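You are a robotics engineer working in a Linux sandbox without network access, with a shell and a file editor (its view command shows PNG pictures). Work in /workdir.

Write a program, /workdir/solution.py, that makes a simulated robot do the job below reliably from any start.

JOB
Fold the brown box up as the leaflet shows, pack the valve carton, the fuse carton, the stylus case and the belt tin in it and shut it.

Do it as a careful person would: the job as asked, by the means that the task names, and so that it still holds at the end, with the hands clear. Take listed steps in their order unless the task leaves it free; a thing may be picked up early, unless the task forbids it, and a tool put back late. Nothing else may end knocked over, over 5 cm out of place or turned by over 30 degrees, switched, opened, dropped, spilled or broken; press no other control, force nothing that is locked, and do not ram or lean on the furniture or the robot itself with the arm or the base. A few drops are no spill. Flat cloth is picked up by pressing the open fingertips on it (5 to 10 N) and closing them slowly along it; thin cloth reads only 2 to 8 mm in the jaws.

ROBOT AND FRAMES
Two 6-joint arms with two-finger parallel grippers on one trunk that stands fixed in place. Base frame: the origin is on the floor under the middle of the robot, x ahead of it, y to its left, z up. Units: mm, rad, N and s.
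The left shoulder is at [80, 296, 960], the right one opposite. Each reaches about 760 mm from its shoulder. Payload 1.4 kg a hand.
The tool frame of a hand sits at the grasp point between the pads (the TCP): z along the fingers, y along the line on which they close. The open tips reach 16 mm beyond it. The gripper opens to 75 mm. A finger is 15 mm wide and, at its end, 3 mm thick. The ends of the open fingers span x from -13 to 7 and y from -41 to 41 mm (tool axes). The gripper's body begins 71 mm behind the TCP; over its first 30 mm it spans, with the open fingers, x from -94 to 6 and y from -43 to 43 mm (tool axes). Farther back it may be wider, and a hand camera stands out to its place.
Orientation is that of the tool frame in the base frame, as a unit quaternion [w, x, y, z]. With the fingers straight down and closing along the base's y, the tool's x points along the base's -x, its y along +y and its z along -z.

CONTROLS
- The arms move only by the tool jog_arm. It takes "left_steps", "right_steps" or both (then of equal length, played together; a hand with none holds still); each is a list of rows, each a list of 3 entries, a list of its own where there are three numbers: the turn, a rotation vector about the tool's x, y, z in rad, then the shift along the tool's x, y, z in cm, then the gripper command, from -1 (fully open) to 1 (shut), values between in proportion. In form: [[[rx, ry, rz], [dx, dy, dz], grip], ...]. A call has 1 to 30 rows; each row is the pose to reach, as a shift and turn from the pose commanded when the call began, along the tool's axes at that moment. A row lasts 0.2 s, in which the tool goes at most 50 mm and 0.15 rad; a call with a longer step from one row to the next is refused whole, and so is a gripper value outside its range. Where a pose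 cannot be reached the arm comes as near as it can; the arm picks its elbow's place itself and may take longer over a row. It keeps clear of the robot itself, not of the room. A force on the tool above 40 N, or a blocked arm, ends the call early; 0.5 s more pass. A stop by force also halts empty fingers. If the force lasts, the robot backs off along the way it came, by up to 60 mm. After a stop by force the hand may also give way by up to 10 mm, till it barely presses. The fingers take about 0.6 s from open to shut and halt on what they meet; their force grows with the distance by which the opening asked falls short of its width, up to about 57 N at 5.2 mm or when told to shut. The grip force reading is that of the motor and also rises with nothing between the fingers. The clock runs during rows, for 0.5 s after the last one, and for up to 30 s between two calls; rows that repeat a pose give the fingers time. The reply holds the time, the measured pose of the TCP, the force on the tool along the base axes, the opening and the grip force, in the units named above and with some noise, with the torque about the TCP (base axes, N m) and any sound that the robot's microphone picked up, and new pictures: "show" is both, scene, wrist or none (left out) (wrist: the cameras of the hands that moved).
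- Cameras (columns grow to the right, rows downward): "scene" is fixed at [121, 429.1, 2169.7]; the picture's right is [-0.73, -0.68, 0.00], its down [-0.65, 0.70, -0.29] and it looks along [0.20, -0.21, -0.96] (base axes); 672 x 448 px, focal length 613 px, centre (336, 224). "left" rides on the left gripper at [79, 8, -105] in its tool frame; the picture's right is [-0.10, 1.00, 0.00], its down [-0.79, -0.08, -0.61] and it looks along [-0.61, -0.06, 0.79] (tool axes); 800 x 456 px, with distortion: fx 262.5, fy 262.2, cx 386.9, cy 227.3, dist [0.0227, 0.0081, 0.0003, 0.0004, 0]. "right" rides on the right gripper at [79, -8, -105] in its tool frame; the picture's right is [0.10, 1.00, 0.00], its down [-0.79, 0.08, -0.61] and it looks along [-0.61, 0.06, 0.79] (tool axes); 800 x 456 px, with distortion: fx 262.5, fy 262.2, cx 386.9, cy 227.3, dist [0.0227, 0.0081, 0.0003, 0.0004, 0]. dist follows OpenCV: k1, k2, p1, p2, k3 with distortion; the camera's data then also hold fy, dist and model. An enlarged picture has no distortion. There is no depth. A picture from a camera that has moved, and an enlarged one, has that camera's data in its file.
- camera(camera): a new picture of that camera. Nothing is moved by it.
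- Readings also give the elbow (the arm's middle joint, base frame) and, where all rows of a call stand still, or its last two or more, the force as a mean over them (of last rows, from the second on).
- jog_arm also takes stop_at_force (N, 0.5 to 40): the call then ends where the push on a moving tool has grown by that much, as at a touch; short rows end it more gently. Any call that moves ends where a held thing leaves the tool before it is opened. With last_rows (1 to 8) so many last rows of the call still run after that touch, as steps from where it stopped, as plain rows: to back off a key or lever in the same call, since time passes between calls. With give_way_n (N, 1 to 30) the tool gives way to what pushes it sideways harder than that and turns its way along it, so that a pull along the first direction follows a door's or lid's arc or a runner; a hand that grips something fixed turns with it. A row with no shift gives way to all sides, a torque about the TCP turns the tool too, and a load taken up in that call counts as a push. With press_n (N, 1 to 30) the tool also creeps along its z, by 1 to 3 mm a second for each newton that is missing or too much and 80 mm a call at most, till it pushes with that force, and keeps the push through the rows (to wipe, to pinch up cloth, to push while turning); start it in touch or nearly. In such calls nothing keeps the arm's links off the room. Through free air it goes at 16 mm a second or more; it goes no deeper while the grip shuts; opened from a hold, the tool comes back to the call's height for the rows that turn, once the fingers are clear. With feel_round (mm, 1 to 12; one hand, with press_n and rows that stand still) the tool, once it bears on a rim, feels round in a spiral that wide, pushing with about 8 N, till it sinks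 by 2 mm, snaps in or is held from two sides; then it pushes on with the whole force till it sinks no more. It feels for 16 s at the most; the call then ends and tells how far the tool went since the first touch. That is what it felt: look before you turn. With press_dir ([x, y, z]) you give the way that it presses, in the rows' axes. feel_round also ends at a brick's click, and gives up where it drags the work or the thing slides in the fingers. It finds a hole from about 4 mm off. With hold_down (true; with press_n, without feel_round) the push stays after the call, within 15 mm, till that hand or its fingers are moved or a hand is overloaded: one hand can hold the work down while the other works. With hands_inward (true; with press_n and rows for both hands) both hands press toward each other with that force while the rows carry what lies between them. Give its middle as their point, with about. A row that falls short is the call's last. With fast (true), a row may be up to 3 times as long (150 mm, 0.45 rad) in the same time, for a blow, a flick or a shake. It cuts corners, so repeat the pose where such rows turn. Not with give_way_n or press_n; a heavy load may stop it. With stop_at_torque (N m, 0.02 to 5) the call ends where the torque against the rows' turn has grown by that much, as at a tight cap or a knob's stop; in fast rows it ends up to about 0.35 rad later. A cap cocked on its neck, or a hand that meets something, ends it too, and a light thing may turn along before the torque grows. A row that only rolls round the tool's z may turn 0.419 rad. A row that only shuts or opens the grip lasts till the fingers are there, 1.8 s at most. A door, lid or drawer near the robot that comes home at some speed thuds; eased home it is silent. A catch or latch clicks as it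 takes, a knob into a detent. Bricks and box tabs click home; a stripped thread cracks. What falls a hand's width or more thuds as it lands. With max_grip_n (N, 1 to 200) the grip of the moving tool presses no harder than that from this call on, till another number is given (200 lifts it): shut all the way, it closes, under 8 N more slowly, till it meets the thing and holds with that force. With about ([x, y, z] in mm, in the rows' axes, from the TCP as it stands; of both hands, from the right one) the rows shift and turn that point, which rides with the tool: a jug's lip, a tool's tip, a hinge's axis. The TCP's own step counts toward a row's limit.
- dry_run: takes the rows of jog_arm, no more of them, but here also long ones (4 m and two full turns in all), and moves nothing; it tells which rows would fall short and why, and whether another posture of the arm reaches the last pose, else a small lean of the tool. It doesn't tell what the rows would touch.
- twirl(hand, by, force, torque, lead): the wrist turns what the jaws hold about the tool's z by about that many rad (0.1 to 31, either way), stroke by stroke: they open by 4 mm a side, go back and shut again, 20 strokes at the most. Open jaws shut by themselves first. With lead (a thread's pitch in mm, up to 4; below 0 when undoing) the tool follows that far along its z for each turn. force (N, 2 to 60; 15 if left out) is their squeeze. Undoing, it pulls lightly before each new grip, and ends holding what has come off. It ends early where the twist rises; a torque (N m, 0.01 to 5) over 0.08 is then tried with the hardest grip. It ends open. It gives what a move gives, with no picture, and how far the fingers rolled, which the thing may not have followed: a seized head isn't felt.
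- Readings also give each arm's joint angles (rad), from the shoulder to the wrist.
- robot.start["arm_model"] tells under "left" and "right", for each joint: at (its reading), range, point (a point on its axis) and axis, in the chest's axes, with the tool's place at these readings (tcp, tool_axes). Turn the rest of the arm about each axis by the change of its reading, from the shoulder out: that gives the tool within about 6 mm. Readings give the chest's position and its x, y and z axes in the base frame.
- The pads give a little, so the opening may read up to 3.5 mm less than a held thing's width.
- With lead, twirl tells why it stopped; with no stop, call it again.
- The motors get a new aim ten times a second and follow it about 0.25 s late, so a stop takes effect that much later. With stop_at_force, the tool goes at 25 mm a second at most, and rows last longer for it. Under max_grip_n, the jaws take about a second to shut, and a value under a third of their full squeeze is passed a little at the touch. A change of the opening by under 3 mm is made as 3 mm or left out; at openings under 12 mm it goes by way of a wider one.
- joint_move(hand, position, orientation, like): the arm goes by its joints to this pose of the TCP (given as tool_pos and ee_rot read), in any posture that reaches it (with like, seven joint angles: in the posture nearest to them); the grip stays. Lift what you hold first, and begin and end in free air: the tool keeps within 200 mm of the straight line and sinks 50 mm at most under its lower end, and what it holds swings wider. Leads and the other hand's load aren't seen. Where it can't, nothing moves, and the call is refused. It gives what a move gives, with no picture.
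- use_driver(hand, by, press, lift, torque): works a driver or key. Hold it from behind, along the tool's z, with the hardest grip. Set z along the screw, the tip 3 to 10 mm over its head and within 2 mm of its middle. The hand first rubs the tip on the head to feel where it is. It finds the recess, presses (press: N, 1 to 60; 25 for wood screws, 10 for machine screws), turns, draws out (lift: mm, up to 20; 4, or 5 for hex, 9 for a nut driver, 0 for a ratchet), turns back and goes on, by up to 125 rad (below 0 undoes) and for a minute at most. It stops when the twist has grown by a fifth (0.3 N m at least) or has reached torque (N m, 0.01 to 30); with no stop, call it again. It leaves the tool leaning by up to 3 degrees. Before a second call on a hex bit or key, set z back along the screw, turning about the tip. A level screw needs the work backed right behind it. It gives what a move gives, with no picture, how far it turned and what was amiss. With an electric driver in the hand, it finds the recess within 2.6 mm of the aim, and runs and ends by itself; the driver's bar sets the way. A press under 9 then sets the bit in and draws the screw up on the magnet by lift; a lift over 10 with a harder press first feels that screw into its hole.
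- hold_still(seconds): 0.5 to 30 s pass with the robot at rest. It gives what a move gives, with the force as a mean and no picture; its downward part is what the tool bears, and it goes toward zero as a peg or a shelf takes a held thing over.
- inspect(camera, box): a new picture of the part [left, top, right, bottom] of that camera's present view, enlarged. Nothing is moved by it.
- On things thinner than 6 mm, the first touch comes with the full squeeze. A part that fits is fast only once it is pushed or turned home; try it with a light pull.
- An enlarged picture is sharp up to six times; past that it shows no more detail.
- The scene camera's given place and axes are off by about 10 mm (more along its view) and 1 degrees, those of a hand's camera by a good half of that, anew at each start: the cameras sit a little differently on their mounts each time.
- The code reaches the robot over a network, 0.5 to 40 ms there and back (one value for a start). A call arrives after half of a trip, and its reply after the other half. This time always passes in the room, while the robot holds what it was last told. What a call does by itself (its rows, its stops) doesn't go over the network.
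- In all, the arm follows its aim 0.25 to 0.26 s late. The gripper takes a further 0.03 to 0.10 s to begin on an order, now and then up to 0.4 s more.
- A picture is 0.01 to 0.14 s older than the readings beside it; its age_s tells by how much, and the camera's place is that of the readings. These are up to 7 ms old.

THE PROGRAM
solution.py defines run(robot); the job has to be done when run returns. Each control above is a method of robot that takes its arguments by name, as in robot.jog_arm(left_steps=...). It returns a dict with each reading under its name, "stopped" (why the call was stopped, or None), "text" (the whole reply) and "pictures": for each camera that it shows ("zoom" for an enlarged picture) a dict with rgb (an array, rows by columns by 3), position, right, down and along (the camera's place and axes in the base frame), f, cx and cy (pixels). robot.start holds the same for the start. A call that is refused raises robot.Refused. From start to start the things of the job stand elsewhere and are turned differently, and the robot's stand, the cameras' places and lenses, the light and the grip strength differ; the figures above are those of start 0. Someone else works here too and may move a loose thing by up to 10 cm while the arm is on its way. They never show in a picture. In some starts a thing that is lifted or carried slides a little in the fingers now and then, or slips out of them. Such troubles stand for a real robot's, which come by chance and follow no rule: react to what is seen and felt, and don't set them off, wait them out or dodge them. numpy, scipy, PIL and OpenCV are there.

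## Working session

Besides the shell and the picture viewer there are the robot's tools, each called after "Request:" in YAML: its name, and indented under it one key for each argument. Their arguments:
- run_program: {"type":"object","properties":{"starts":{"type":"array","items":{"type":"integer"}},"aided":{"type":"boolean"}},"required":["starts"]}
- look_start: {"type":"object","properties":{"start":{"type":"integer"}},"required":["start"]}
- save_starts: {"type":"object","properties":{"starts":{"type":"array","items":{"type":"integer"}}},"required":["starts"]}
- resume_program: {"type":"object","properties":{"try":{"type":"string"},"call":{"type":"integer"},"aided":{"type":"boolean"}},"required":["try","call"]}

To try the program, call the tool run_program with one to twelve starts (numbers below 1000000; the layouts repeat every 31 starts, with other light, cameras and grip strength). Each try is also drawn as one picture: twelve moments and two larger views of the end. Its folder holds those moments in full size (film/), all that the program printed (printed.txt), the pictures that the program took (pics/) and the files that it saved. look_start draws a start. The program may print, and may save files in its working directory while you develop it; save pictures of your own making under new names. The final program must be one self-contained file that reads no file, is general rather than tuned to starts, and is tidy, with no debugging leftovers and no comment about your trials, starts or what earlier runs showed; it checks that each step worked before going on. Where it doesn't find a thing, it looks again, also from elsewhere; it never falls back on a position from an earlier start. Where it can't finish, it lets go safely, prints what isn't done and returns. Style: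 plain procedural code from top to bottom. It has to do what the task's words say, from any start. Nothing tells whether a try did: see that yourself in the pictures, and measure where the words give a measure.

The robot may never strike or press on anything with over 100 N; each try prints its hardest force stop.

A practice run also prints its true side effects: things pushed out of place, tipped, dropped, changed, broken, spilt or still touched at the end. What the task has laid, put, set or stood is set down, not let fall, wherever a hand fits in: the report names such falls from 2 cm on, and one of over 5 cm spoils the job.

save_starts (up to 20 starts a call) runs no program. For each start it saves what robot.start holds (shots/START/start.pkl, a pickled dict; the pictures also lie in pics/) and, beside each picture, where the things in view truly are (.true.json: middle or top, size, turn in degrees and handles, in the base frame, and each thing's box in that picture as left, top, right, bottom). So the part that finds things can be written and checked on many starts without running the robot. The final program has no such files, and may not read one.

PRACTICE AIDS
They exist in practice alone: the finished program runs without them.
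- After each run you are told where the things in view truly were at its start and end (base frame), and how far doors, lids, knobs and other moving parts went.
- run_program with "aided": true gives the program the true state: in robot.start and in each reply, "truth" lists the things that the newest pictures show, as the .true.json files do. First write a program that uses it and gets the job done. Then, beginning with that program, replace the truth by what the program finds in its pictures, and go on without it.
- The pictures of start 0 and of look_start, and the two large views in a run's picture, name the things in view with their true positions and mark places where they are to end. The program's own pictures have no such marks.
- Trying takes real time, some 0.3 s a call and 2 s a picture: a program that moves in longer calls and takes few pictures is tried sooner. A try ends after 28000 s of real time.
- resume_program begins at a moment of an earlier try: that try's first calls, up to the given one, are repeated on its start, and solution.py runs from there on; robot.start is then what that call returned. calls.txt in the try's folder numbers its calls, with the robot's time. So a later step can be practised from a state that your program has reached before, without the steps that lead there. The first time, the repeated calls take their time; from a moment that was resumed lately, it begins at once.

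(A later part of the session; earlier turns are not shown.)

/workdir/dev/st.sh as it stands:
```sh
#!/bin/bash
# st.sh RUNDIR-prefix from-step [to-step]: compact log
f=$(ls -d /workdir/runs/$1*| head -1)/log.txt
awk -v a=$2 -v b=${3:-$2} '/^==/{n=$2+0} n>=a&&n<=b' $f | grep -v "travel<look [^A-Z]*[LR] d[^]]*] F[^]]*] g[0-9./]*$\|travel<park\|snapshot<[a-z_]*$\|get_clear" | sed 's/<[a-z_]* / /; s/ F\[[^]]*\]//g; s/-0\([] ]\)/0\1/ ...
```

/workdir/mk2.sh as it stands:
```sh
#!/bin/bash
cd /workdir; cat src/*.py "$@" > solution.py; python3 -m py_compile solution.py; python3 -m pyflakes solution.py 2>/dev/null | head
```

Request:
resume_program:
  try: "081_start23"
  call: 212
  aided: true

```text
start 23: the program ran to its end; ended at 595 s after 46 calls; force stops 0; side effects: none; picture: runs/089_start23/film.png
truly, at the start (base frame, mm): brown box middle [438.0, 115.0, 741.0], turned 24.0 degrees; valve carton middle [326.0, -165.0, 762.0], turned -92.0 degrees; brown box inside top [438.0, 116.0, 743.0], turned 24.0 degrees; fuse carton middle [392.0, -200.0, 762.0], turned -107.0 degrees; stylus case middle [466.0, -175.0, 760.0], turned -86.0 degrees; belt tin middle [536.0, -215.0, 759.0], turned -98.0 degrees; brown box left back ear middle [291.0, 151.0, 741.0], turned to 0.0 degrees (shut 90.0, open 0.0); brown box left side middle [328.0, 66.0, 741.0], turned to 0.0 degrees (shut 90.0, open 0.0); brown box back wall middle [401.0, 200.0, 741.0], turned to -0.0 degrees (shut 90.0, open 0.0); brown box left lid wing middle [264.0, 240.0, 741.0], turned to 0.0 degrees (shut 90.0, open 0.0); brown box left front ear middle [366.0, -21.0, 741.0], turned to -0.0 degrees (shut 90.0, open 0.0); brown box lid middle [366.0, 281.0, 741.0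], turned to 0.0 degrees (shut 90.0, open 0.0); brown box front wall middle [476.0, 29.0, 741.0], turned to -0.0 degrees (shut 90.0, open 0.0); brown box wall top middle [486.0, 4.0, 741.0], turned to -0.0 degrees (shut 90.0, open 0.0); brown box right back ear middle [512.0, 248.0, 741.0], turned to 0.0 degrees (shut 90.0, open 0.0); brown box inner wall middle [497.0, -21.0, 741.0], turned to -0.0 degrees (shut 90.0, open 0.0)
truly, at the end (base frame, mm): brown box middle [395.0, 153.0, 742.0], turned -11.0 degrees; valve carton middle [326.0, -165.0, 762.0], turned -92.0 degrees; brown box inside top [395.0, 155.0, 743.0], turned -11.0 degrees; fuse carton middle [392.0, -200.0, 762.0], turned -107.0 degrees; stylus case middle [466.0, -175.0, 760.0], turned -86.0 degrees; belt tin middle [536.0, -215.0, 759.0], turned -98.0 degrees; brown box left lid wing middle [321.0, 355.0, 742.0], turned to 1.4 degrees (shut 90.0, open 0.0); brown box left back ear middle [339.0, 236.0, 766.0], turned to 78.4 degrees (shut 90.0, open 0.0); brown box left side middle [299.0, 171.0, 766.0], turned to 88.8 degrees (shut 90.0, open 0.0); brown box lid middle [428.0, 332.0, 742.0], turned to 0.0 degrees (shut 90.0, open 0.0); brown box lid flap middle [444.0, 414.0, 741.0], turned to -0.0 degrees (shut 90.0, open 0.0); brown box back wall middle [412.0, 245.0, 742.0], turned to -0.0 degrees (shut 90.0, open 0.0); order board middle [439.0, -191.0, 745.0], turned -98.0 degrees; brown box left front ear middle [316.0, 101.0, 766.0], turned to 89.6 degrees (shut 90.0, open 0.0); brown box right back ear middle [477.0, 211.0, 766.0], turned to 77.3 degrees (shut 90.0, open 0.0); putty tin middle [520.0, -475.0, 757.0], turned -100.0 degrees
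truly, parts that move: brown box left back ear turns from 90 (shut) to 0 (open) degrees: 0 at the start, 0 to 78.5 on the way, 78.4 at the end; brown box left side turns from 90 (shut) to 0 (open) degrees: 0 at the start, 0 to 90.1 on the way, 88.8 at the end; brown box back wall turns from 90 (shut) to 0 (open) degrees: -0 at the start, -0.2 to 0.3 on the way, -0 at the end; brown box left lid wing turns from 90 (shut) to 0 (open) degrees: 0 at the start, 0 to 1.4 on the way, 1.4 at the end; brown box left front ear turns from 90 (shut) to 0 (open) degrees: -0 at the start, -0 to 108.9 on the way, 89.6 at the end; brown box lid turns from 90 (shut) to 0 (open) degrees: 0 at the start, -0.3 to 0.1 on the way, 0 at the end; brown box front wall turns from 90 (shut) to 0 (open) degrees: -0 at the start, -0 to 91.4 on the way, 89.5 at the end; brown box wall top turns from 90 (shut) to 0 (open) degrees: -0 at the start, -0 to 93.4 on the way, 81.4 at the end
5:41 6:4 real 119s cpu 5s
```

```bash
cd /workdir; for r in $(ls runs | tail -1); do echo $r; dev/st.sh $r 5 6 | grep -v "travel" | cut -c1-120 | tail -46; done
```

```text
089_start23
== 5 roll the front wall over the ears
#214 take_hold L d[-2 1 -1] g31 
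#215 set_jaws L d[-1 1 -1] g2.2/54 brown[394 196 742 -6 0]
#216 slide_to L d[1 0 0] g2.2/54 brown[397 154 742 -10 0]
#217 set_jaws L d[2 0 0] g30 
#218 leave_hold L d[0 0 2] g30 
   fit match 0.93 support 133 doubt 0.4 {}
   LOOK [394 148 -10] err [-3 -8 0] WT46/52
   PLAN [394 148 -10] margin 26 worth 0 
#222 take_hold L d[-2 -1 -2] g36 
#223 set_jaws L d[-2 0 -2] g2.2/54
#224 roll_front_wall L d[-3 -1 -4] g2.2/54 brown[396 152 741 -11 0] LS89 LF86
#226 roll_front_wall R d[0 0 0] g75 
#227 follow R d[0 0 0] g75 IW55 WT50 FW55 RF82
#228 follow R d[0 -2 -2] g75 FW57
#229 follow R d[0 -3 -3] g75 FW61 RF87
#230 follow R d[0 -4 -3] g75 FW66 RF91
#231 follow R d[0 -4 -2] g75 IW52 WT47 FW72 RF96 LF88
#232 follow R d[0 -3 -1] g75 FW79 RF102
#233 follow R d[1 1 0] g56.9/2 WT44 IW50 FW86 RF104
#234 follow R d[0 3 3] g40 brown[397 153 744 -10 1] FW90 RF94 RS82
#235 follow R d[1 4 4] g37 brown[397 153 741 -10 0] IW53 LF90
#236 follow R d[1 5 7] g37.3/2 WT47 IW60 RS83
#237 follow R d[0 5 7] g37 
#238 follow R d[0 3 4] g34.7/2 IW66
#239 follow R d[0 3 6] g34 WT56 IW69 RS86
#240 follow R d[-1 3 3] g34.6/2 WT58 IW71 RF92
#241 follow R d[-2 -3 -10] g37 IW82 FW88 WT68 RF89 RS87
#242 follow R d[-2 -2 -11] g37 
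#243 follow R d[0 1 -6] g37 IW77
#244 follow R d[0 2 -2] g37 
#245 follow R d[-1 2 1] g37 
#246 roll_front_wall R d[-2 1 -2] g8.6/54 FW90 IW107 WT73
#247 roll_front_wall R d[2 -1 -1] g25 WT75 IW104
#248 roll_front_wall L d[-3 -1 -1] g2.2/54 brown[395 153 743 -11 0]
#249 set_jaws L d[-2 -1 -1] g30 
#250 leave_hold L d[1 0 1] g30 
   fit match 0.90 support 120 doubt 0.2 {}
   fit match 0.50 support 71 doubt 0.5 {'FW': (49, 2.5)}
   fit match 0.55 support 80 doubt 0.5 {'FW': (50, 10.0)}
   LOOK [392 148 -11] err [-3 -7 0] IW99/104 WT80/75
== 6 lock the tabs
   PLAN [392 148 -11] margin 26 worth 0 
#256 press_wall_top R d[-4 0 -3] g0.0/40 brown[395 154 741 -11 0] WT81 IW98 RS89 HEARD click, click
#257 press_wall_top R d[-5 -3 -1] g0.0/40
   !! 5:41 6:4 real 119s cpu 5s
```

```bash
cd /workdir && ./mk2.sh dev/hooks.py && python3 -c "import ast;ast.parse(open('solution.py').read())" && mkdir -p bak && cp -r src bak/src_$(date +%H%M)
```

```text
(no output)
```

Request:
run_program:
  starts: [1,4,5,6,8,10,11,13,15,19,22,28]
  aided: true

```text
start 1: the program ran to its end; ended at 1207 s after 481 calls; force stops 0; side effects: none; picture: runs/090_start1/film.png
truly, at the start (base frame, mm): brown box middle [474.0, 260.0, 741.0], turned -11.0 degrees; valve carton middle [323.0, -82.0, 762.0], turned -84.0 degrees; brown box inside top [475.0, 262.0, 743.0], turned -11.0 degrees; fuse carton middle [393.0, -107.0, 762.0], turned -99.0 degrees; stylus case middle [463.0, -71.0, 760.0], turned -78.0 degrees; belt tin middle [538.0, -101.0, 759.0], turned -90.0 degrees; brown box left front ear middle [339.0, 189.0, 741.0], turned to -0.0 degrees (shut 90.0, open 0.0); brown box left side middle [356.0, 283.0, 741.0], turned to 0.0 degrees (shut 90.0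, open 0.0); putty tin middle [520.0, -325.0, 757.0], turned -100.0 degrees; brown box front wall middle [457.0, 169.0, 741.0], turned to -0.0 degrees (shut 90.0, open 0.0); brown box wall top middle [452.0, 142.0, 741.0], turned to -0.0 degrees (shut 90.0, open 0.0); brown box inner wall middle [447.0, 115.0, 741.0], turned to -0.0 degrees (shut 90.0, open 0.0); brown box left back ear middle [373.0, 374.0, 741.0], turned to 0.0 degrees (shut 90.0, open 0.0); brown box back wall middle [492.0, 352.0, 741.0], turned to -0.0 degrees (shut 90.0, open 0.0); record brush middle [615.0, -325.0, 759.0], turned -8.0 degrees; brown box left lid wing middle [400.0, 462.0, 741.0], turned to 0.0 degrees (shut 90.0, open 0.0)
truly, at the end (base frame, mm): brown box middle [370.0, 101.0, 741.0], turned 3.0 degrees; brown box inside top [370.0, 103.0, 743.0], turned 3.0 degrees; brown box left back ear middle [297.0, 164.0, 766.0], turned to 89.4 degrees (shut 90.0, open 0.0); brown box back wall middle [367.0, 171.0, 766.0], turned to 87.5 degrees (shut 90.0, open 0.0); brown box left lid wing middle [278.0, 102.0, 769.0], turned to 92.8 degrees (shut 90.0, open 0.0); brown box lid middle [369.0, 108.0, 787.0], turned to 95.0 degrees (shut 90.0, open 0.0); brown box left side middle [273.0, 97.0, 766.0], turned to 89.8 degrees (shut 90.0, open 0.0); putty tin middle [520.0, -325.0, 757.0], turned -100.0 degrees; brown box right side middle [466.0, 105.0, 766.0], turned to 89.8 degrees (shut 90.0, open 0.0); order board middle [438.0, -91.0, 745.0], turned -90.0 degrees; brown box left front ear middle [305.0, 32.0, 766.0], turned to 89.6 degrees (shut 90.0, open 0.0); brown box wall top middle [373.0, 35.0, 790.0], turned to 85.2 degrees (shut 90.0, open 0.0); brown box lid flap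 middle [372.0, 43.0, 764.0], turned to 83.6 degrees (shut 90.0, open 0.0); brown box inner wall middle [372.0, 38.0, 766.0], turned to 94.8 degrees (shut 90.0, open 0.0); brown box front wall middle [373.0, 32.0, 766.0], turned to 89.5 degrees (shut 90.0, open 0.0); record brush middle [615.0, -325.0, 759.0], turned -8.0 degrees
truly, parts that move: brown box left front ear turns from 90 (shut) to 0 (open) degrees: -0 at the start, -2.1 to 139.2 on the way, 89.6 at the end; brown box left side turns from 90 (shut) to 0 (open) degrees: 0 at the start, 0 to 136.3 on the way, 89.8 at the end; brown box front wall turns from 90 (shut) to 0 (open) degrees: -0 at the start, -2 to 91.3 on the way, 89.5 at the end; brown box wall top turns from 90 (shut) to 0 (open) degrees: -0 at the start, -0.1 to 97.7 on the way, 85.2 at the end; brown box inner wall turns from 90 (shut) to 0 (open) degrees: -0 at the start, -0 to 107.9 on the way, 94.8 at the end; brown box left back ear turns from 90 (shut) to 0 (open) degrees: 0 at the start, -2.2 to 139.9 on the way, 89.4 at the end; brown box back wall turns from 90 (shut) to 0 (open) degrees: -0 at the start, -0.8 to 90.5 on the way, 87.5 at the end; brown box left lid wing turns from 90 (shut) to 0 (open) degrees: 0 at the start, 0 to 167.9 on the way, 92.8 at the end
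0:37 1:48 2:34 3:59 4:31 5:47 6:4 7:48 8:52 9:26 10:23 11:14 12:12 13:12 14:12 15:15 16:6 real 1163s cpu 120s

start 4: the program ran to its end; ended at 1358 s after 555 calls; force stops 0; side effects: none; picture: runs/090_start4/film.png
truly, at the start (base frame, mm): brown box middle [544.0, 254.0, 741.0], turned 30.0 degrees; valve carton middle [428.0, -56.0, 762.0], turned -118.0 degrees; brown box inside top [543.0, 255.0, 743.0], turned 30.0 degrees; fuse carton middle [472.0, -116.0, 762.0], turned -133.0 degrees; stylus case middle [550.0, -125.0, 760.0], turned -112.0 degrees; belt tin middle [596.0, -192.0, 759.0], turned -124.0 degrees; brown box left side middle [439.0, 194.0, 741.0], turned to 0.0 degrees (shut 90.0, open 0.0); brown box left back ear middle [393.0, 275.0, 741.0], turned to 0.0 degrees (shut 90.0, open 0.0); brown box left front ear middle [486.0, 111.0, 741.0], turned to -0.0 degrees (shut 90.0, open 0.0); brown box left lid wing middle [357.0, 359.0, 741.0], turned to 0.0 degrees (shut 90.0, open 0.0); brown box back wall middle [498.0, 335.0, 741.0], turned to -0.0 degrees (shut 90.0, open 0.0); brown box front wall middle [590.0, 172.0, 741.0], turned to -0.0 degrees (shut 90.0, open 0.0); brown box wall top middle [603.0, 149.0, 741.0], turned to -0.0 degrees (shut 90.0, open 0.0); brown box inner wall middle [617.0, 125.0, 741.0], turned to -0.0 degrees (shut 90.0, open 0.0); brown box lid middle [454.0, 411.0, 741.0], turned to -0.0 degrees (shut 90.0, open 0.0); order board middle [518.0, -128.0, 745.0], turned -124.0 degrees
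truly, at the end (base frame, mm): brown box middle [436.0, 125.0, 741.0], turned -11.0 degrees; brown box inside top [437.0, 127.0, 743.0], turned -11.0 degrees; brown box left lid wing middle [348.0, 148.0, 768.0], turned to 91.6 degrees (shut 90.0, open 0.0); brown box left side middle [342.0, 144.0, 766.0], turned to 89.7 degrees (shut 90.0, open 0.0); brown box back wall middle [450.0, 194.0, 766.0], turned to 87.5 degrees (shut 90.0, open 0.0); brown box lid middle [438.0, 132.0, 786.0], turned to 95.2 degrees (shut 90.0, open 0.0); brown box wall top middle [423.0, 60.0, 790.0], turned to 90.0 degrees (shut 90.0, open 0.0); brown box lid flap middle [425.0, 68.0, 764.0], turned to 83.3 degrees (shut 90.0, open 0.0); brown box inner wall middle [424.0, 64.0, 766.0], turned to 90.0 degrees (shut 90.0, open 0.0); brown box front wall middle [423.0, 57.0, 766.0], turned to 89.4 degrees (shut 90.0, open 0.0); order board middle [518.0, -128.0, 745.0], turned -124.0 degrees; putty tin middle [620.0, -325.0, 757.0], turned -100.0 degrees; brown box right side middle [531.0, 106.0, 766.0], turned to 89.7 degrees (shut 90.0, open 0.0)
truly, parts that move: brown box left side turns from 90 (shut) to 0 (open) degrees: 0 at the start, 0 to 136.9 on the way, 89.7 at the end; brown box left back ear turns from 90 (shut) to 0 (open) degrees: 0 at the start, -2.4 to 140.2 on the way, 89.4 at the end; brown box left front ear turns from 90 (shut) to 0 (open) degrees: -0 at the start, -2.4 to 139.2 on the way, 89.6 at the end; brown box left lid wing turns from 90 (shut) to 0 (open) degrees: 0 at the start, 0 to 168.5 on the way, 91.6 at the end; brown box back wall turns from 90 (shut) to 0 (open) degrees: -0 at the start, -0.7 to 90.5 on the way, 87.5 at the end; brown box front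 wall turns from 90 (shut) to 0 (open) degrees: -0 at the start, -2.8 to 91.3 on the way, 89.4 at the end; brown box wall top turns from 90 (shut) to 0 (open) degrees: -0 at the start, -0.1 to 97.4 on the way, 90 at the end; brown box inner wall turns from 90 (shut) to 0 (open) degrees: -0 at the start, -0 to 107.6 on the way, 90 at the end
0:38 1:39 2:90 3:59 4:29 5:47 6:0 7:53 8:50 9:34 10:15 11:24 12:12 13:22 14:12 15:24 16:6 real 1232s cpu 120s

start 5: the program ran to its end; ended at 1138 s after 468 calls; force stops 0; side effects: none; picture: runs/090_start5/film.png
truly, at the start (base frame, mm): brown box middle [442.0, 9.0, 741.0], turned -7.0 degrees; valve carton middle [548.0, -310.0, 762.0], turned 101.0 degrees; brown box inside top [442.0, 10.0, 743.0], turned -7.0 degrees; fuse carton middle [476.0, -291.0, 762.0], turned 86.0 degrees; stylus case middle [409.0, -332.0, 760.0], turned 107.0 degrees; belt tin middle [332.0, -309.0, 759.0], turned 95.0 degrees; brown box left side middle [322.0, 23.0, 741.0], turned to 0.0 degrees (shut 90.0, open 0.0); brown box left front ear middle [311.0, -72.0, 741.0], turned to -0.0 degrees (shut 90.0, open 0.0); brown box left back ear middle [333.0, 115.0, 741.0], turned to 0.0 degrees (shut 90.0, open 0.0); brown box front wall middle [431.0, -84.0, 741.0], turned to -0.0 degrees (shut 90.0, open 0.0); brown box wall top middle [428.0, -111.0, 741.0], turned to -0.0 degrees (shut 90.0, open 0.0); brown box back wall middle [452.0, 101.0, 741.0], turned to -0.0 degrees (shut 90.0, open 0.0); brown box inner wall middle [424.0, -138.0, 741.0], turned to -0.0 degrees (shut 90.0, open 0.0); brown box left lid wing middle [354.0, 204.0, 741.0], turned to 0.0 degrees (shut 90.0, open 0.0); order board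 middle [433.0, -310.0, 745.0], turned 95.0 degrees; brown box lid middle [463.0, 189.0, 741.0], turned to -0.0 degrees (shut 90.0, open 0.0)
truly, at the end (base frame, mm): brown box middle [354.0, 32.0, 741.0], turned -11.0 degrees; brown box inside top [354.0, 34.0, 743.0], turned -11.0 degrees; order board middle [433.0, -310.0, 745.0], turned 95.0 degrees; brown box left back ear middle [298.0, 110.0, 766.0], turned to 89.4 degrees (shut 90.0, open 0.0); brown box back wall middle [367.0, 101.0, 766.0], turned to 87.6 degrees (shut 90.0, open 0.0); putty tin middle [520.0, -475.0, 757.0], turned -100.0 degrees; brown box left lid wing middle [264.0, 54.0, 768.0], turned to 90.1 degrees (shut 90.0, open 0.0); brown box left side middle [259.0, 50.0, 766.0], turned to 89.7 degrees (shut 90.0, open 0.0); brown box lid middle [355.0, 39.0, 786.0], turned to 95.4 degrees (shut 90.0, open 0.0); brown box wall top middle [342.0, -32.0, 790.0], turned to 88.7 degrees (shut 90.0, open 0.0); brown box front wall middle [341.0, -36.0, 766.0], turned to 89.4 degrees (shut 90.0, open 0.0); brown box left front ear middle [276.0, -20.0, 766.0], turned to 89.6 degrees (shut 90.0, open 0.0); brown box inner wall middle [342.0, -29.0, 766.0], turned to 90.4 degrees (shut 90.0, open 0.0); brown box lid flap middle [343.0, -24.0, 763.0], turned to 84.3 degrees (shut 90.0, open 0.0); record brush middle [615.0, -475.0, 759.0], turned -8.0 degrees
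truly, parts that move: brown box left side turns from 90 (shut) to 0 (open) degrees: 0 at the start, 0 to 136 on the way, 89.7 at the end; brown box left front ear turns from 90 (shut) to 0 (open) degrees: -0 at the start, -1.8 to 140 on the way, 89.6 at the end; brown box left back ear turns from 90 (shut) to 0 (open) degrees: 0 at the start, -1.7 to 139.3 on the way, 89.4 at the end; brown box front wall turns from 90 (shut) to 0 (open) degrees: -0 at the start, -4.6 to 91.4 on the way, 89.4 at the end; brown box wall top turns from 90 (shut) to 0 (open) degrees: -0 at the start, -0.1 to 97.5 on the way, 88.7 at the end; brown box back wall turns from 90 (shut) to 0 (open) degrees: -0 at the start, -0.7 to 90.5 on the way, 87.6 at the end; brown box inner wall turns from 90 (shut) to 0 (open) degrees: -0 at the start, -0 to 106.7 on the way, 90.4 at the end; brown box left lid wing turns from 90 (shut) to 0 (open) degrees: 0 at the start, 0 to 165 on the way, 90.1 at the end
0:37 1:36 2:34 3:59 4:34 5:49 6:4 7:37 8:54 9:22 10:23 11:15 12:13 13:13 14:16 15:15 16:6 real 1108s cpu 89s

start 6: the program ran to its end; ended at 1288 s after 523 calls; force stops 1, the hardest at 40 N; side effects: none; picture: runs/090_start6/film.png
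truly, at the start (base frame, mm): brown box middle [475.0, 269.0, 741.0], turned -13.0 degrees; valve carton middle [328.0, -46.0, 762.0], turned -86.0 degrees; brown box inside top [475.0, 271.0, 743.0], turned -13.0 degrees; fuse carton middle [397.0, -74.0, 762.0], turned -101.0 degrees; stylus case middle [469.0, -42.0, 760.0], turned -80.0 degrees; belt tin middle [542.0, -75.0, 759.0], turned -92.0 degrees; brown box left side middle [357.0, 297.0, 741.0], turned to 0.0 degrees (shut 90.0, open 0.0); brown box left front ear middle [336.0, 204.0, 741.0], turned to -0.0 degrees (shut 90.0, open 0.0); brown box left back ear middle [379.0, 387.0, 741.0], turned to 0.0 degrees (shut 90.0, open 0.0); brown box front wall middle [454.0, 178.0, 741.0], turned to -0.0 degrees (shut 90.0, open 0.0); brown box wall top middle [448.0, 152.0, 741.0], turned to -0.0 degrees (shut 90.0, open 0.0); brown box back wall middle [496.0, 360.0, 741.0], turned to -0.0 degrees (shut 90.0, open 0.0); brown box inner wall middle [441.0, 126.0, 741.0], turned to -0.0 degrees (shut 90.0, open 0.0); brown box left lid wing middle [409.0, 474.0, 741.0], turned to 0.0 degrees (shut 90.0, open 0.0); brown box lid middle [516.0, 446.0, 741.0], turned to -0.0 degrees (shut 90.0, open 0.0); brown box right side middle [592.0, 242.0, 741.0], turned to 0.0 degrees (shut 90.0, open 0.0)
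truly, at the end (base frame, mm): brown box middle [345.0, 157.0, 741.0], turned -4.0 degrees; brown box inside top [345.0, 159.0, 743.0], turned -4.0 degrees; brown box back wall middle [350.0, 227.0, 766.0], turned to 87.5 degrees (shut 90.0, open 0.0); brown box left lid wing middle [254.0, 168.0, 768.0], turned to 90.5 degrees (shut 90.0, open 0.0); brown box left side middle [249.0, 164.0, 766.0], turned to 89.7 degrees (shut 90.0, open 0.0); brown box lid middle [346.0, 164.0, 787.0], turned to 95.1 degrees (shut 90.0, open 0.0); brown box left front ear middle [274.0, 96.0, 766.0], turned to 89.6 degrees (shut 90.0, open 0.0); brown box wall top middle [341.0, 91.0, 790.0], turned to 88.0 degrees (shut 90.0, open 0.0); putty tin middle [520.0, -325.0, 757.0], turned -100.0 degrees; brown box lid flap middle [341.0, 100.0, 764.0], turned to 84.3 degrees (shut 90.0, open 0.0); brown box inner wall middle [341.0, 95.0, 766.0], turned to 91.3 degrees (shut 90.0, open 0.0); brown box right side middle [442.0, 151.0, 766.0], turned to 89.7 degrees (shut 90.0, open 0.0); brown box front wall middle [341.0, 88.0, 766.0], turned to 89.4 degrees (shut 90.0, open 0.0); record brush middle [615.0, -325.0, 759.0], turned -8.0 degrees; order board middle [443.0, -61.0, 745.0], turned -92.0 degrees
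truly, parts that move: brown box left side turns from 90 (shut) to 0 (open) degrees: 0 at the start, 0 to 135.9 on the way, 89.7 at the end; brown box left front ear turns from 90 (shut) to 0 (open) degrees: -0 at the start, -1.8 to 139.3 on the way, 89.6 at the end; brown box left back ear turns from 90 (shut) to 0 (open) degrees: 0 at the start, -1.8 to 140.2 on the way, 89.4 at the end; brown box front wall turns from 90 (shut) to 0 (open) degrees: -0 at the start, -2.7 to 91.3 on the way, 89.4 at the end; brown box wall top turns from 90 (shut) to 0 (open) degrees: -0 at the start, -0.1 to 97.6 on the way, 88 at the end; brown box back wall turns from 90 (shut) to 0 (open) degrees: -0 at the start, -0.8 to 90.6 on the way, 87.5 at the end; brown box inner wall turns from 90 (shut) to 0 (open) degrees: -0 at the start, -0 to 114.9 on the way, 91.3 at the end; brown box left lid wing turns from 90 (shut) to 0 (open) degrees: 0 at the start, 0 to 164.7 on the way, 90.5 at the end
While trying to fold the right side up: a move ended early: stopped in row 6 (left hand): the force on the tool passed its limit at 40 N (the readings are from after the stop); the commanded pose is now the measured one
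While trying to fold the right side up: a move ended early: stopped in row 6 (left hand): the arm was blocked (hand on something outside); the commanded pose is now the measured one
While trying to fold the lid's flap: the left hand did not get hold of the lid flap
0:37 1:27 2:70 3:59 4:32 5:50 6:4 7:45 8:54 9:49 10:23 11:14 12:12 13:12 14:13 15:15 16:6 real 1214s cpu 113s

start 8: the program ran to its end; ended at 1128 s after 463 calls; force stops 0; side effects: none; picture: runs/090_start8/film.png
truly, at the start (base frame, mm): brown box middle [425.0, 156.0, 741.0], turned -23.0 degrees; valve carton middle [550.0, -174.0, 762.0], turned 110.0 degrees; brown box inside top [426.0, 157.0, 743.0], turned -23.0 degrees; fuse carton middle [476.0, -167.0, 762.0], turned 95.0 degrees; stylus case middle [416.0, -217.0, 760.0], turned 116.0 degrees; belt tin middle [336.0, -206.0, 759.0], turned 104.0 degrees; order board middle [436.0, -192.0, 745.0], turned 104.0 degrees; brown box left front ear middle [277.0, 117.0, 741.0], turned to -0.0 degrees (shut 90.0, open 0.0); brown box left side middle [314.0, 204.0, 741.0], turned to 0.0 degrees (shut 90.0, open 0.0); brown box inner wall middle [366.0, 20.0, 741.0], turned to -0.0 degrees (shut 90.0, open 0.0); brown box wall top middle [377.0, 45.0, 741.0], turned to -0.0 degrees (shut 90.0, open 0.0); brown box front wall middle [388.0, 70.0, 741.0], turned to -0.0 degrees (shut 90.0, open 0.0); brown box right front ear middle [498.0, 21.0, 741.0], turned to -0.0 degrees (shut 90.0, open 0.0); brown box left back ear middle [351.0, 289.0, 741.0], turned to 0.0 degrees (shut 90.0, open 0.0); putty tin middle [520.0, -425.0, 757.0], turned -100.0 degrees; brown box back wall middle [462.0, 241.0, 741.0], turned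 to -0.0 degrees (shut 90.0, open 0.0)
truly, at the end (base frame, mm): brown box middle [359.0, 41.0, 741.0], turned -11.0 degrees; brown box inside top [359.0, 42.0, 743.0], turned -11.0 degrees; brown box left back ear middle [303.0, 119.0, 766.0], turned to 89.4 degrees (shut 90.0, open 0.0); order board middle [436.0, -192.0, 745.0], turned 104.0 degrees; putty tin middle [520.0, -425.0, 757.0], turned -100.0 degrees; brown box back wall middle [372.0, 110.0, 766.0], turned to 87.5 degrees (shut 90.0, open 0.0); brown box left lid wing middle [270.0, 63.0, 768.0], turned to 91.9 degrees (shut 90.0, open 0.0); brown box left side middle [264.0, 59.0, 766.0], turned to 89.8 degrees (shut 90.0, open 0.0); brown box lid middle [360.0, 48.0, 786.0], turned to 95.2 degrees (shut 90.0, open 0.0); brown box wall top middle [346.0, -24.0, 790.0], turned to 89.7 degrees (shut 90.0, open 0.0); brown box front wall middle [346.0, -27.0, 766.0], turned to 89.4 degrees (shut 90.0, open 0.0); brown box left front ear middle [280.0, -11.0, 766.0], turned to 89.6 degrees (shut 90.0, open 0.0); brown box inner wall middle [347.0, -20.0, 766.0], turned to 89.4 degrees (shut 90.0, open 0.0); brown box lid flap middle [348.0, -16.0, 764.0], turned to 84.5 degrees (shut 90.0, open 0.0); record brush middle [615.0, -425.0, 759.0], turned -8.0 degrees
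truly, parts that move: brown box left front ear turns from 90 (shut) to 0 (open) degrees: -0 at the start, -2.5 to 140.1 on the way, 89.6 at the end; brown box left side turns from 90 (shut) to 0 (open) degrees: 0 at the start, 0 to 136.8 on the way, 89.8 at the end; brown box inner wall turns from 90 (shut) to 0 (open) degrees: -0 at the start, -0 to 106.7 on the way, 89.4 at the end; brown box wall top turns from 90 (shut) to 0 (open) degrees: -0 at the start, -0.1 to 98 on the way, 89.7 at the end; brown box front wall turns from 90 (shut) to 0 (open) degrees: -0 at the start, -4.3 to 91.3 on the way, 89.4 at the end; brown box right front ear turns from 90 (shut) to 0 (open) degrees: -0 at the start, -2.2 to 140.2 on the way, 89.6 at the end; brown box left back ear turns from 90 (shut) to 0 (open) degrees: 0 at the start, -2.5 to 139.4 on the way, 89.4 at the end; brown box back wall turns from 90 (shut) to 0 (open) degrees: -0 at the start, -0.9 to 90.5 on the way, 87.5 at the end
0:37 1:27 2:34 3:59 4:33 5:49 6:4 7:46 8:53 9:22 10:23 11:15 12:14 13:12 14:13 15:15 16:6 real 1102s cpu 92s

start 10: the program ran to its end; ended at 1141 s after 468 calls; force stops 1, the hardest at 40 N; side effects: none; picture: runs/090_start10/film.png
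truly, at the start (base frame, mm): brown box middle [431.0, 222.0, 741.0], turned -14.0 degrees; valve carton middle [328.0, -103.0, 762.0], turned -89.0 degrees; brown box inside top [431.0, 224.0, 743.0], turned -14.0 degrees; fuse carton middle [395.0, -134.0, 762.0], turned -104.0 degrees; stylus case middle [468.0, -105.0, 760.0], turned -83.0 degrees; belt tin middle [540.0, -142.0, 759.0], turned -95.0 degrees; brown box front wall middle [407.0, 132.0, 741.0], turned to -0.0 degrees (shut 90.0, open 0.0); brown box left front ear middle [290.0, 160.0, 741.0], turned to -0.0 degrees (shut 90.0, open 0.0); brown box wall top middle [400.0, 105.0, 741.0], turned to -0.0 degrees (shut 90.0, open 0.0); brown box inner wall middle [394.0, 79.0, 741.0], turned to -0.0 degrees (shut 90.0, open 0.0); brown box left side middle [314.0, 252.0, 741.0], turned to 0.0 degrees (shut 90.0, open 0.0); order board middle [442.0, -123.0, 745.0], turned -95.0 degrees; brown box back wall middle [454.0, 312.0, 741.0], turned to -0.0 degrees (shut 90.0, open 0.0); brown box left back ear middle [337.0, 342.0, 741.0], turned to 0.0 degrees (shut 90.0, open 0.0); brown box right front ear middle [524.0, 100.0, 741.0], turned to -0.0 degrees (shut 90.0, open 0.0); brown box right side middle [547.0, 192.0, 741.0], turned to 0.0 degrees (shut 90.0, open 0.0)
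truly, at the end (base frame, mm): brown box middle [359.0, 95.0, 741.0], turned 2.0 degrees; brown box inside top [359.0, 97.0, 743.0], turned 2.0 degrees; brown box left back ear middle [286.0, 158.0, 766.0], turned to 89.4 degrees (shut 90.0, open 0.0); brown box back wall middle [356.0, 165.0, 766.0], turned to 87.6 degrees (shut 90.0, open 0.0); brown box left lid wing middle [267.0, 96.0, 768.0], turned to 91.1 degrees (shut 90.0, open 0.0); brown box lid middle [358.0, 102.0, 786.0], turned to 95.4 degrees (shut 90.0, open 0.0); putty tin middle [520.0, -375.0, 757.0], turned -100.0 degrees; brown box left side middle [262.0, 91.0, 766.0], turned to 89.7 degrees (shut 90.0, open 0.0); order board middle [442.0, -123.0, 745.0], turned -95.0 degrees; brown box right side middle [455.0, 99.0, 766.0], turned to 89.7 degrees (shut 90.0, open 0.0); brown box wall top middle [361.0, 29.0, 790.0], turned to 84.8 degrees (shut 90.0, open 0.0); brown box left front ear middle [294.0, 27.0, 766.0], turned to 89.6 degrees (shut 90.0, open 0.0); brown box lid flap middle [361.0, 38.0, 763.0], turned to 84.3 degrees (shut 90.0, open 0.0); brown box inner wall middle [361.0, 33.0, 767.0], turned to 94.3 degrees (shut 90.0, open 0.0); brown box front wall middle [362.0, 26.0, 766.0], turned to 89.4 degrees (shut 90.0, open 0.0); record brush middle [615.0, -375.0, 759.0], turned -8.0 degrees
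truly, parts that move: brown box front wall turns from 90 (shut) to 0 (open) degrees: -0 at the start, -2.8 to 91.3 on the way, 89.4 at the end; brown box left front ear turns from 90 (shut) to 0 (open) degrees: -0 at the start, -1.7 to 139.5 on the way, 89.6 at the end; brown box wall top turns from 90 (shut) to 0 (open) degrees: -0 at the start, -0.2 to 98.4 on the way, 84.8 at the end; brown box inner wall turns from 90 (shut) to 0 (open) degrees: -0 at the start, -0 to 105.8 on the way, 94.3 at the end; brown box left side turns from 90 (shut) to 0 (open) degrees: 0 at the start, 0 to 135.8 on the way, 89.7 at the end; brown box back wall turns from 90 (shut) to 0 (open) degrees: -0 at the start, -0.7 to 90.5 on the way, 87.6 at the end; brown box left back ear turns from 90 (shut) to 0 (open) degrees: 0 at the start, -1.7 to 140.1 on the way, 89.4 at the end; brown box right front ear turns from 90 (shut) to 0 (open) degrees: -0 at the start, -2.7 to 139.9 on the way, 89.6 at the end
While trying to fold the right side up: a move ended early: stopped in row 6 (left hand): the force on the tool passed its limit at 40 N (the readings are from after the stop); the commanded pose is now the measured one
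0:37 1:27 2:51 3:59 4:32 5:48 6:4 7:38 8:54 9:22 10:23 11:14 12:12 13:12 14:13 15:15 16:6 real 1136s cpu 105s

start 11: the program ran to its end; ended at 1200 s after 499 calls; force stops 0; side effects: none; picture: runs/090_start11/film.png
truly, at the start (base frame, mm): brown box middle [476.0, 35.0, 741.0], turned -13.0 degrees; valve carton middle [376.0, -237.0, 762.0], turned -108.0 degrees; brown box inside top [476.0, 37.0, 743.0], turned -13.0 degrees; fuse carton middle [430.0, -288.0, 762.0], turned -123.0 degrees; stylus case middle [508.0, -284.0, 760.0], turned -102.0 degrees; belt tin middle [565.0, -342.0, 759.0], turned -114.0 degrees; brown box left side middle [358.0, 62.0, 741.0], turned to 0.0 degrees (shut 90.0, open 0.0); brown box left front ear middle [337.0, -30.0, 741.0], turned to -0.0 degrees (shut 90.0, open 0.0); brown box left back ear middle [379.0, 153.0, 741.0], turned to 0.0 degrees (shut 90.0, open 0.0); order board middle [477.0, -293.0, 745.0], turned -114.0 degrees; brown box front wall middle [455.0, -56.0, 741.0], turned to -0.0 degrees (shut 90.0, open 0.0); brown box wall top middle [449.0, -82.0, 741.0], turned to -0.0 degrees (shut 90.0, open 0.0); brown box inner wall middle [443.0, -108.0, 741.0], turned to -0.0 degrees (shut 90.0, open 0.0); brown box left lid wing middle [410.0, 240.0, 741.0], turned to 0.0 degrees (shut 90.0, open 0.0); brown box back wall middle [496.0, 126.0, 741.0], turned to -0.0 degrees (shut 90.0, open 0.0); brown box lid middle [516.0, 212.0, 741.0], turned to -0.0 degrees (shut 90.0, open 0.0)
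truly, at the end (base frame, mm): brown box middle [378.0, 25.0, 741.0], turned -10.0 degrees; brown box inside top [379.0, 26.0, 743.0], turned -10.0 degrees; order board middle [477.0, -293.0, 745.0], turned -114.0 degrees; brown box left back ear middle [321.0, 101.0, 766.0], turned to 89.4 degrees (shut 90.0, open 0.0); brown box back wall middle [390.0, 94.0, 766.0], turned to 87.6 degrees (shut 90.0, open 0.0); brown box left lid wing middle [290.0, 45.0, 768.0], turned to 95.5 degrees (shut 90.0, open 0.0); brown box wall top middle [367.0, -40.0, 789.0], turned to 92.7 degrees (shut 90.0, open 0.0); brown box left side middle [283.0, 41.0, 766.0], turned to 89.7 degrees (shut 90.0, open 0.0); brown box left front ear middle [301.0, -29.0, 766.0], turned to 89.6 degrees (shut 90.0, open 0.0); putty tin middle [570.0, -475.0, 757.0], turned -100.0 degrees; brown box front wall middle [367.0, -44.0, 766.0], turned to 89.4 degrees (shut 90.0, open 0.0); brown box inner wall middle [368.0, -37.0, 766.0], turned to 86.5 degrees (shut 90.0, open 0.0); brown box lid middle [380.0, 32.0, 786.0], turned to 95.4 degrees (shut 90.0, open 0.0); brown box lid flap middle [369.0, -32.0, 763.0], turned to 84.2 degrees (shut 90.0, open 0.0)
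truly, parts that move: brown box left side turns from 90 (shut) to 0 (open) degrees: 0 at the start, 0 to 136.7 on the way, 89.7 at the end; brown box left front ear turns from 90 (shut) to 0 (open) degrees: -0 at the start, -2.4 to 140.3 on the way, 89.6 at the end; brown box left back ear turns from 90 (shut) to 0 (open) degrees: 0 at the start, -2.4 to 138.8 on the way, 89.4 at the end; brown box front wall turns from 90 (shut) to 0 (open) degrees: -0 at the start, -5.9 to 91.4 on the way, 89.4 at the end; brown box wall top turns from 90 (shut) to 0 (open) degrees: -0 at the start, -0.1 to 97.6 on the way, 92.7 at the end; brown box inner wall turns from 90 (shut) to 0 (open) degrees: -0 at the start, -0 to 104.9 on the way, 86.5 at the end; brown box left lid wing turns from 90 (shut) to 0 (open) degrees: 0 at the start, 0 to 171.8 on the way, 95.5 at the end; brown box back wall turns from 90 (shut) to 0 (open) degrees: -0 at the start, -0.8 to 90.5 on the way, 87.6 at the end
While trying to fold the left side up: the left hand did not get hold of the left side
0:37 1:52 2:34 3:59 4:34 5:48 6:4 7:37 8:62 9:34 10:23 11:14 12:12 13:14 14:13 15:15 16:6 real 1136s cpu 91s

start 13: the program ran to its end; ended at 1127 s after 456 calls; force stops 0; side effects: none; picture: runs/090_start13/film.png
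truly, at the start (base frame, mm): brown box middle [435.0, 200.0, 741.0], turned 39.0 degrees; valve carton middle [363.0, -157.0, 762.0], turned -87.0 degrees; brown box inside top [434.0, 201.0, 743.0], turned 39.0 degrees; fuse carton middle [432.0, -186.0, 762.0], turned -102.0 degrees; stylus case middle [503.0, -155.0, 760.0], turned -81.0 degrees; belt tin middle [577.0, -189.0, 759.0], turned -93.0 degrees; brown box left side middle [341.0, 124.0, 741.0], turned to 0.0 degrees (shut 90.0, open 0.0); brown box left front ear middle [400.0, 51.0, 741.0], turned to -0.0 degrees (shut 90.0, open 0.0); brown box left back ear middle [283.0, 197.0, 741.0], turned to 0.0 degrees (shut 90.0, open 0.0); order board middle [477.0, -174.0, 745.0], turned -93.0 degrees; brown box front wall middle [493.0, 127.0, 741.0], turned to -0.0 degrees (shut 90.0, open 0.0); brown box wall top middle [510.0, 106.0, 741.0], turned to -0.0 degrees (shut 90.0, open 0.0); brown box back wall middle [376.0, 273.0, 741.0], turned to -0.0 degrees (shut 90.0, open 0.0); brown box inner wall middle [527.0, 85.0, 741.0], turned to -0.0 degrees (shut 90.0, open 0.0); brown box left lid wing middle [233.0, 274.0, 741.0], turned to 0.0 degrees (shut 90.0, open 0.0); brown box lid middle [321.0, 341.0, 741.0], turned to -0.0 degrees (shut 90.0, open 0.0)
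truly, at the end (base frame, mm): brown box middle [389.0, 101.0, 741.0], turned 3.0 degrees; brown box inside top [389.0, 103.0, 743.0], turned 3.0 degrees; brown box left back ear middle [316.0, 163.0, 766.0], turned to 89.4 degrees (shut 90.0, open 0.0); brown box back wall middle [385.0, 171.0, 766.0], turned to 87.6 degrees (shut 90.0, open 0.0); brown box left lid wing middle [299.0, 101.0, 768.0], turned to 95.3 degrees (shut 90.0, open 0.0); brown box left side middle [293.0, 96.0, 766.0], turned to 89.7 degrees (shut 90.0, open 0.0); brown box lid middle [389.0, 108.0, 786.0], turned to 95.3 degrees (shut 90.0, open 0.0); order board middle [477.0, -174.0, 745.0], turned -93.0 degrees; putty tin middle [570.0, -375.0, 757.0], turned -100.0 degrees; brown box left front ear middle [326.0, 32.0, 766.0], turned to 89.6 degrees (shut 90.0, open 0.0); brown box wall top middle [393.0, 35.0, 789.0], turned to 92.5 degrees (shut 90.0, open 0.0); brown box right side middle [485.0, 107.0, 766.0], turned to 89.8 degrees (shut 90.0, open 0.0); brown box lid flap middle [392.0, 44.0, 763.0], turned to 84.3 degrees (shut 90.0, open 0.0); brown box inner wall middle [393.0, 39.0, 766.0], turned to 86.6 degrees (shut 90.0, open 0.0); brown box front wall middle [393.0, 32.0, 766.0], turned to 89.4 degrees (shut 90.0, open 0.0)
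truly, parts that move: brown box left side turns from 90 (shut) to 0 (open) degrees: 0 at the start, 0 to 136.3 on the way, 89.7 at the end; brown box left front ear turns from 90 (shut) to 0 (open) degrees: -0 at the start, -2 to 139.6 on the way, 89.6 at the end; brown box left back ear turns from 90 (shut) to 0 (open) degrees: 0 at the start, -2.1 to 139.3 on the way, 89.4 at the end; brown box front wall turns from 90 (shut) to 0 (open) degrees: -0 at the start, -3.4 to 91.3 on the way, 89.4 at the end; brown box wall top turns from 90 (shut) to 0 (open) degrees: -0 at the start, -0.2 to 96.8 on the way, 92.5 at the end; brown box back wall turns from 90 (shut) to 0 (open) degrees: -0 at the start, -0.6 to 90.5 on the way, 87.6 at the end; brown box inner wall turns from 90 (shut) to 0 (open) degrees: -0 at the start, -0 to 106.1 on the way, 86.6 at the end; brown box left lid wing turns from 90 (shut) to 0 (open) degrees: 0 at the start, 0 to 171.6 on the way, 95.3 at the end
0:37 1:27 2:37 3:59 4:30 5:47 6:4 7:37 8:54 9:26 10:23 11:14 12:13 13:12 14:14 15:15 16:6 real 1073s cpu 95s

start 15: the program ran to its end; ended at 1206 s after 510 calls; force stops 0; side effects: none; picture: runs/090_start15/film.png
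truly, at the start (base frame, mm): brown box middle [505.0, 92.0, 741.0], turned 29.0 degrees; valve carton middle [640.0, -262.0, 762.0], turned 95.0 degrees; brown box inside top [504.0, 94.0, 743.0], turned 29.0 degrees; fuse carton middle [571.0, -235.0, 762.0], turned 80.0 degrees; stylus case middle [500.0, -268.0, 760.0], turned 101.0 degrees; belt tin middle [426.0, -237.0, 759.0], turned 89.0 degrees; brown box left back ear middle [354.0, 116.0, 741.0], turned to 0.0 degrees (shut 90.0, open 0.0); brown box left side middle [399.0, 35.0, 741.0], turned to 0.0 degrees (shut 90.0, open 0.0); brown box left lid wing middle [320.0, 202.0, 741.0], turned to 0.0 degrees (shut 90.0, open 0.0); brown box back wall middle [460.0, 174.0, 741.0], turned to -0.0 degrees (shut 90.0, open 0.0); brown box left front ear middle [444.0, -49.0, 741.0], turned to -0.0 degrees (shut 90.0, open 0.0); brown box lid middle [418.0, 252.0, 741.0], turned to -0.0 degrees (shut 90.0, open 0.0); brown box front wall middle [549.0, 10.0, 741.0], turned to -0.0 degrees (shut 90.0, open 0.0); brown box lid flap middle [378.0, 325.0, 741.0], turned to 0.0 degrees (shut 90.0, open 0.0); brown box wall top middle [562.0, -14.0, 741.0], turned to -0.0 degrees (shut 90.0, open 0.0); brown box right back ear middle [566.0, 231.0, 741.0], turned to 0.0 degrees (shut 90.0, open 0.0)
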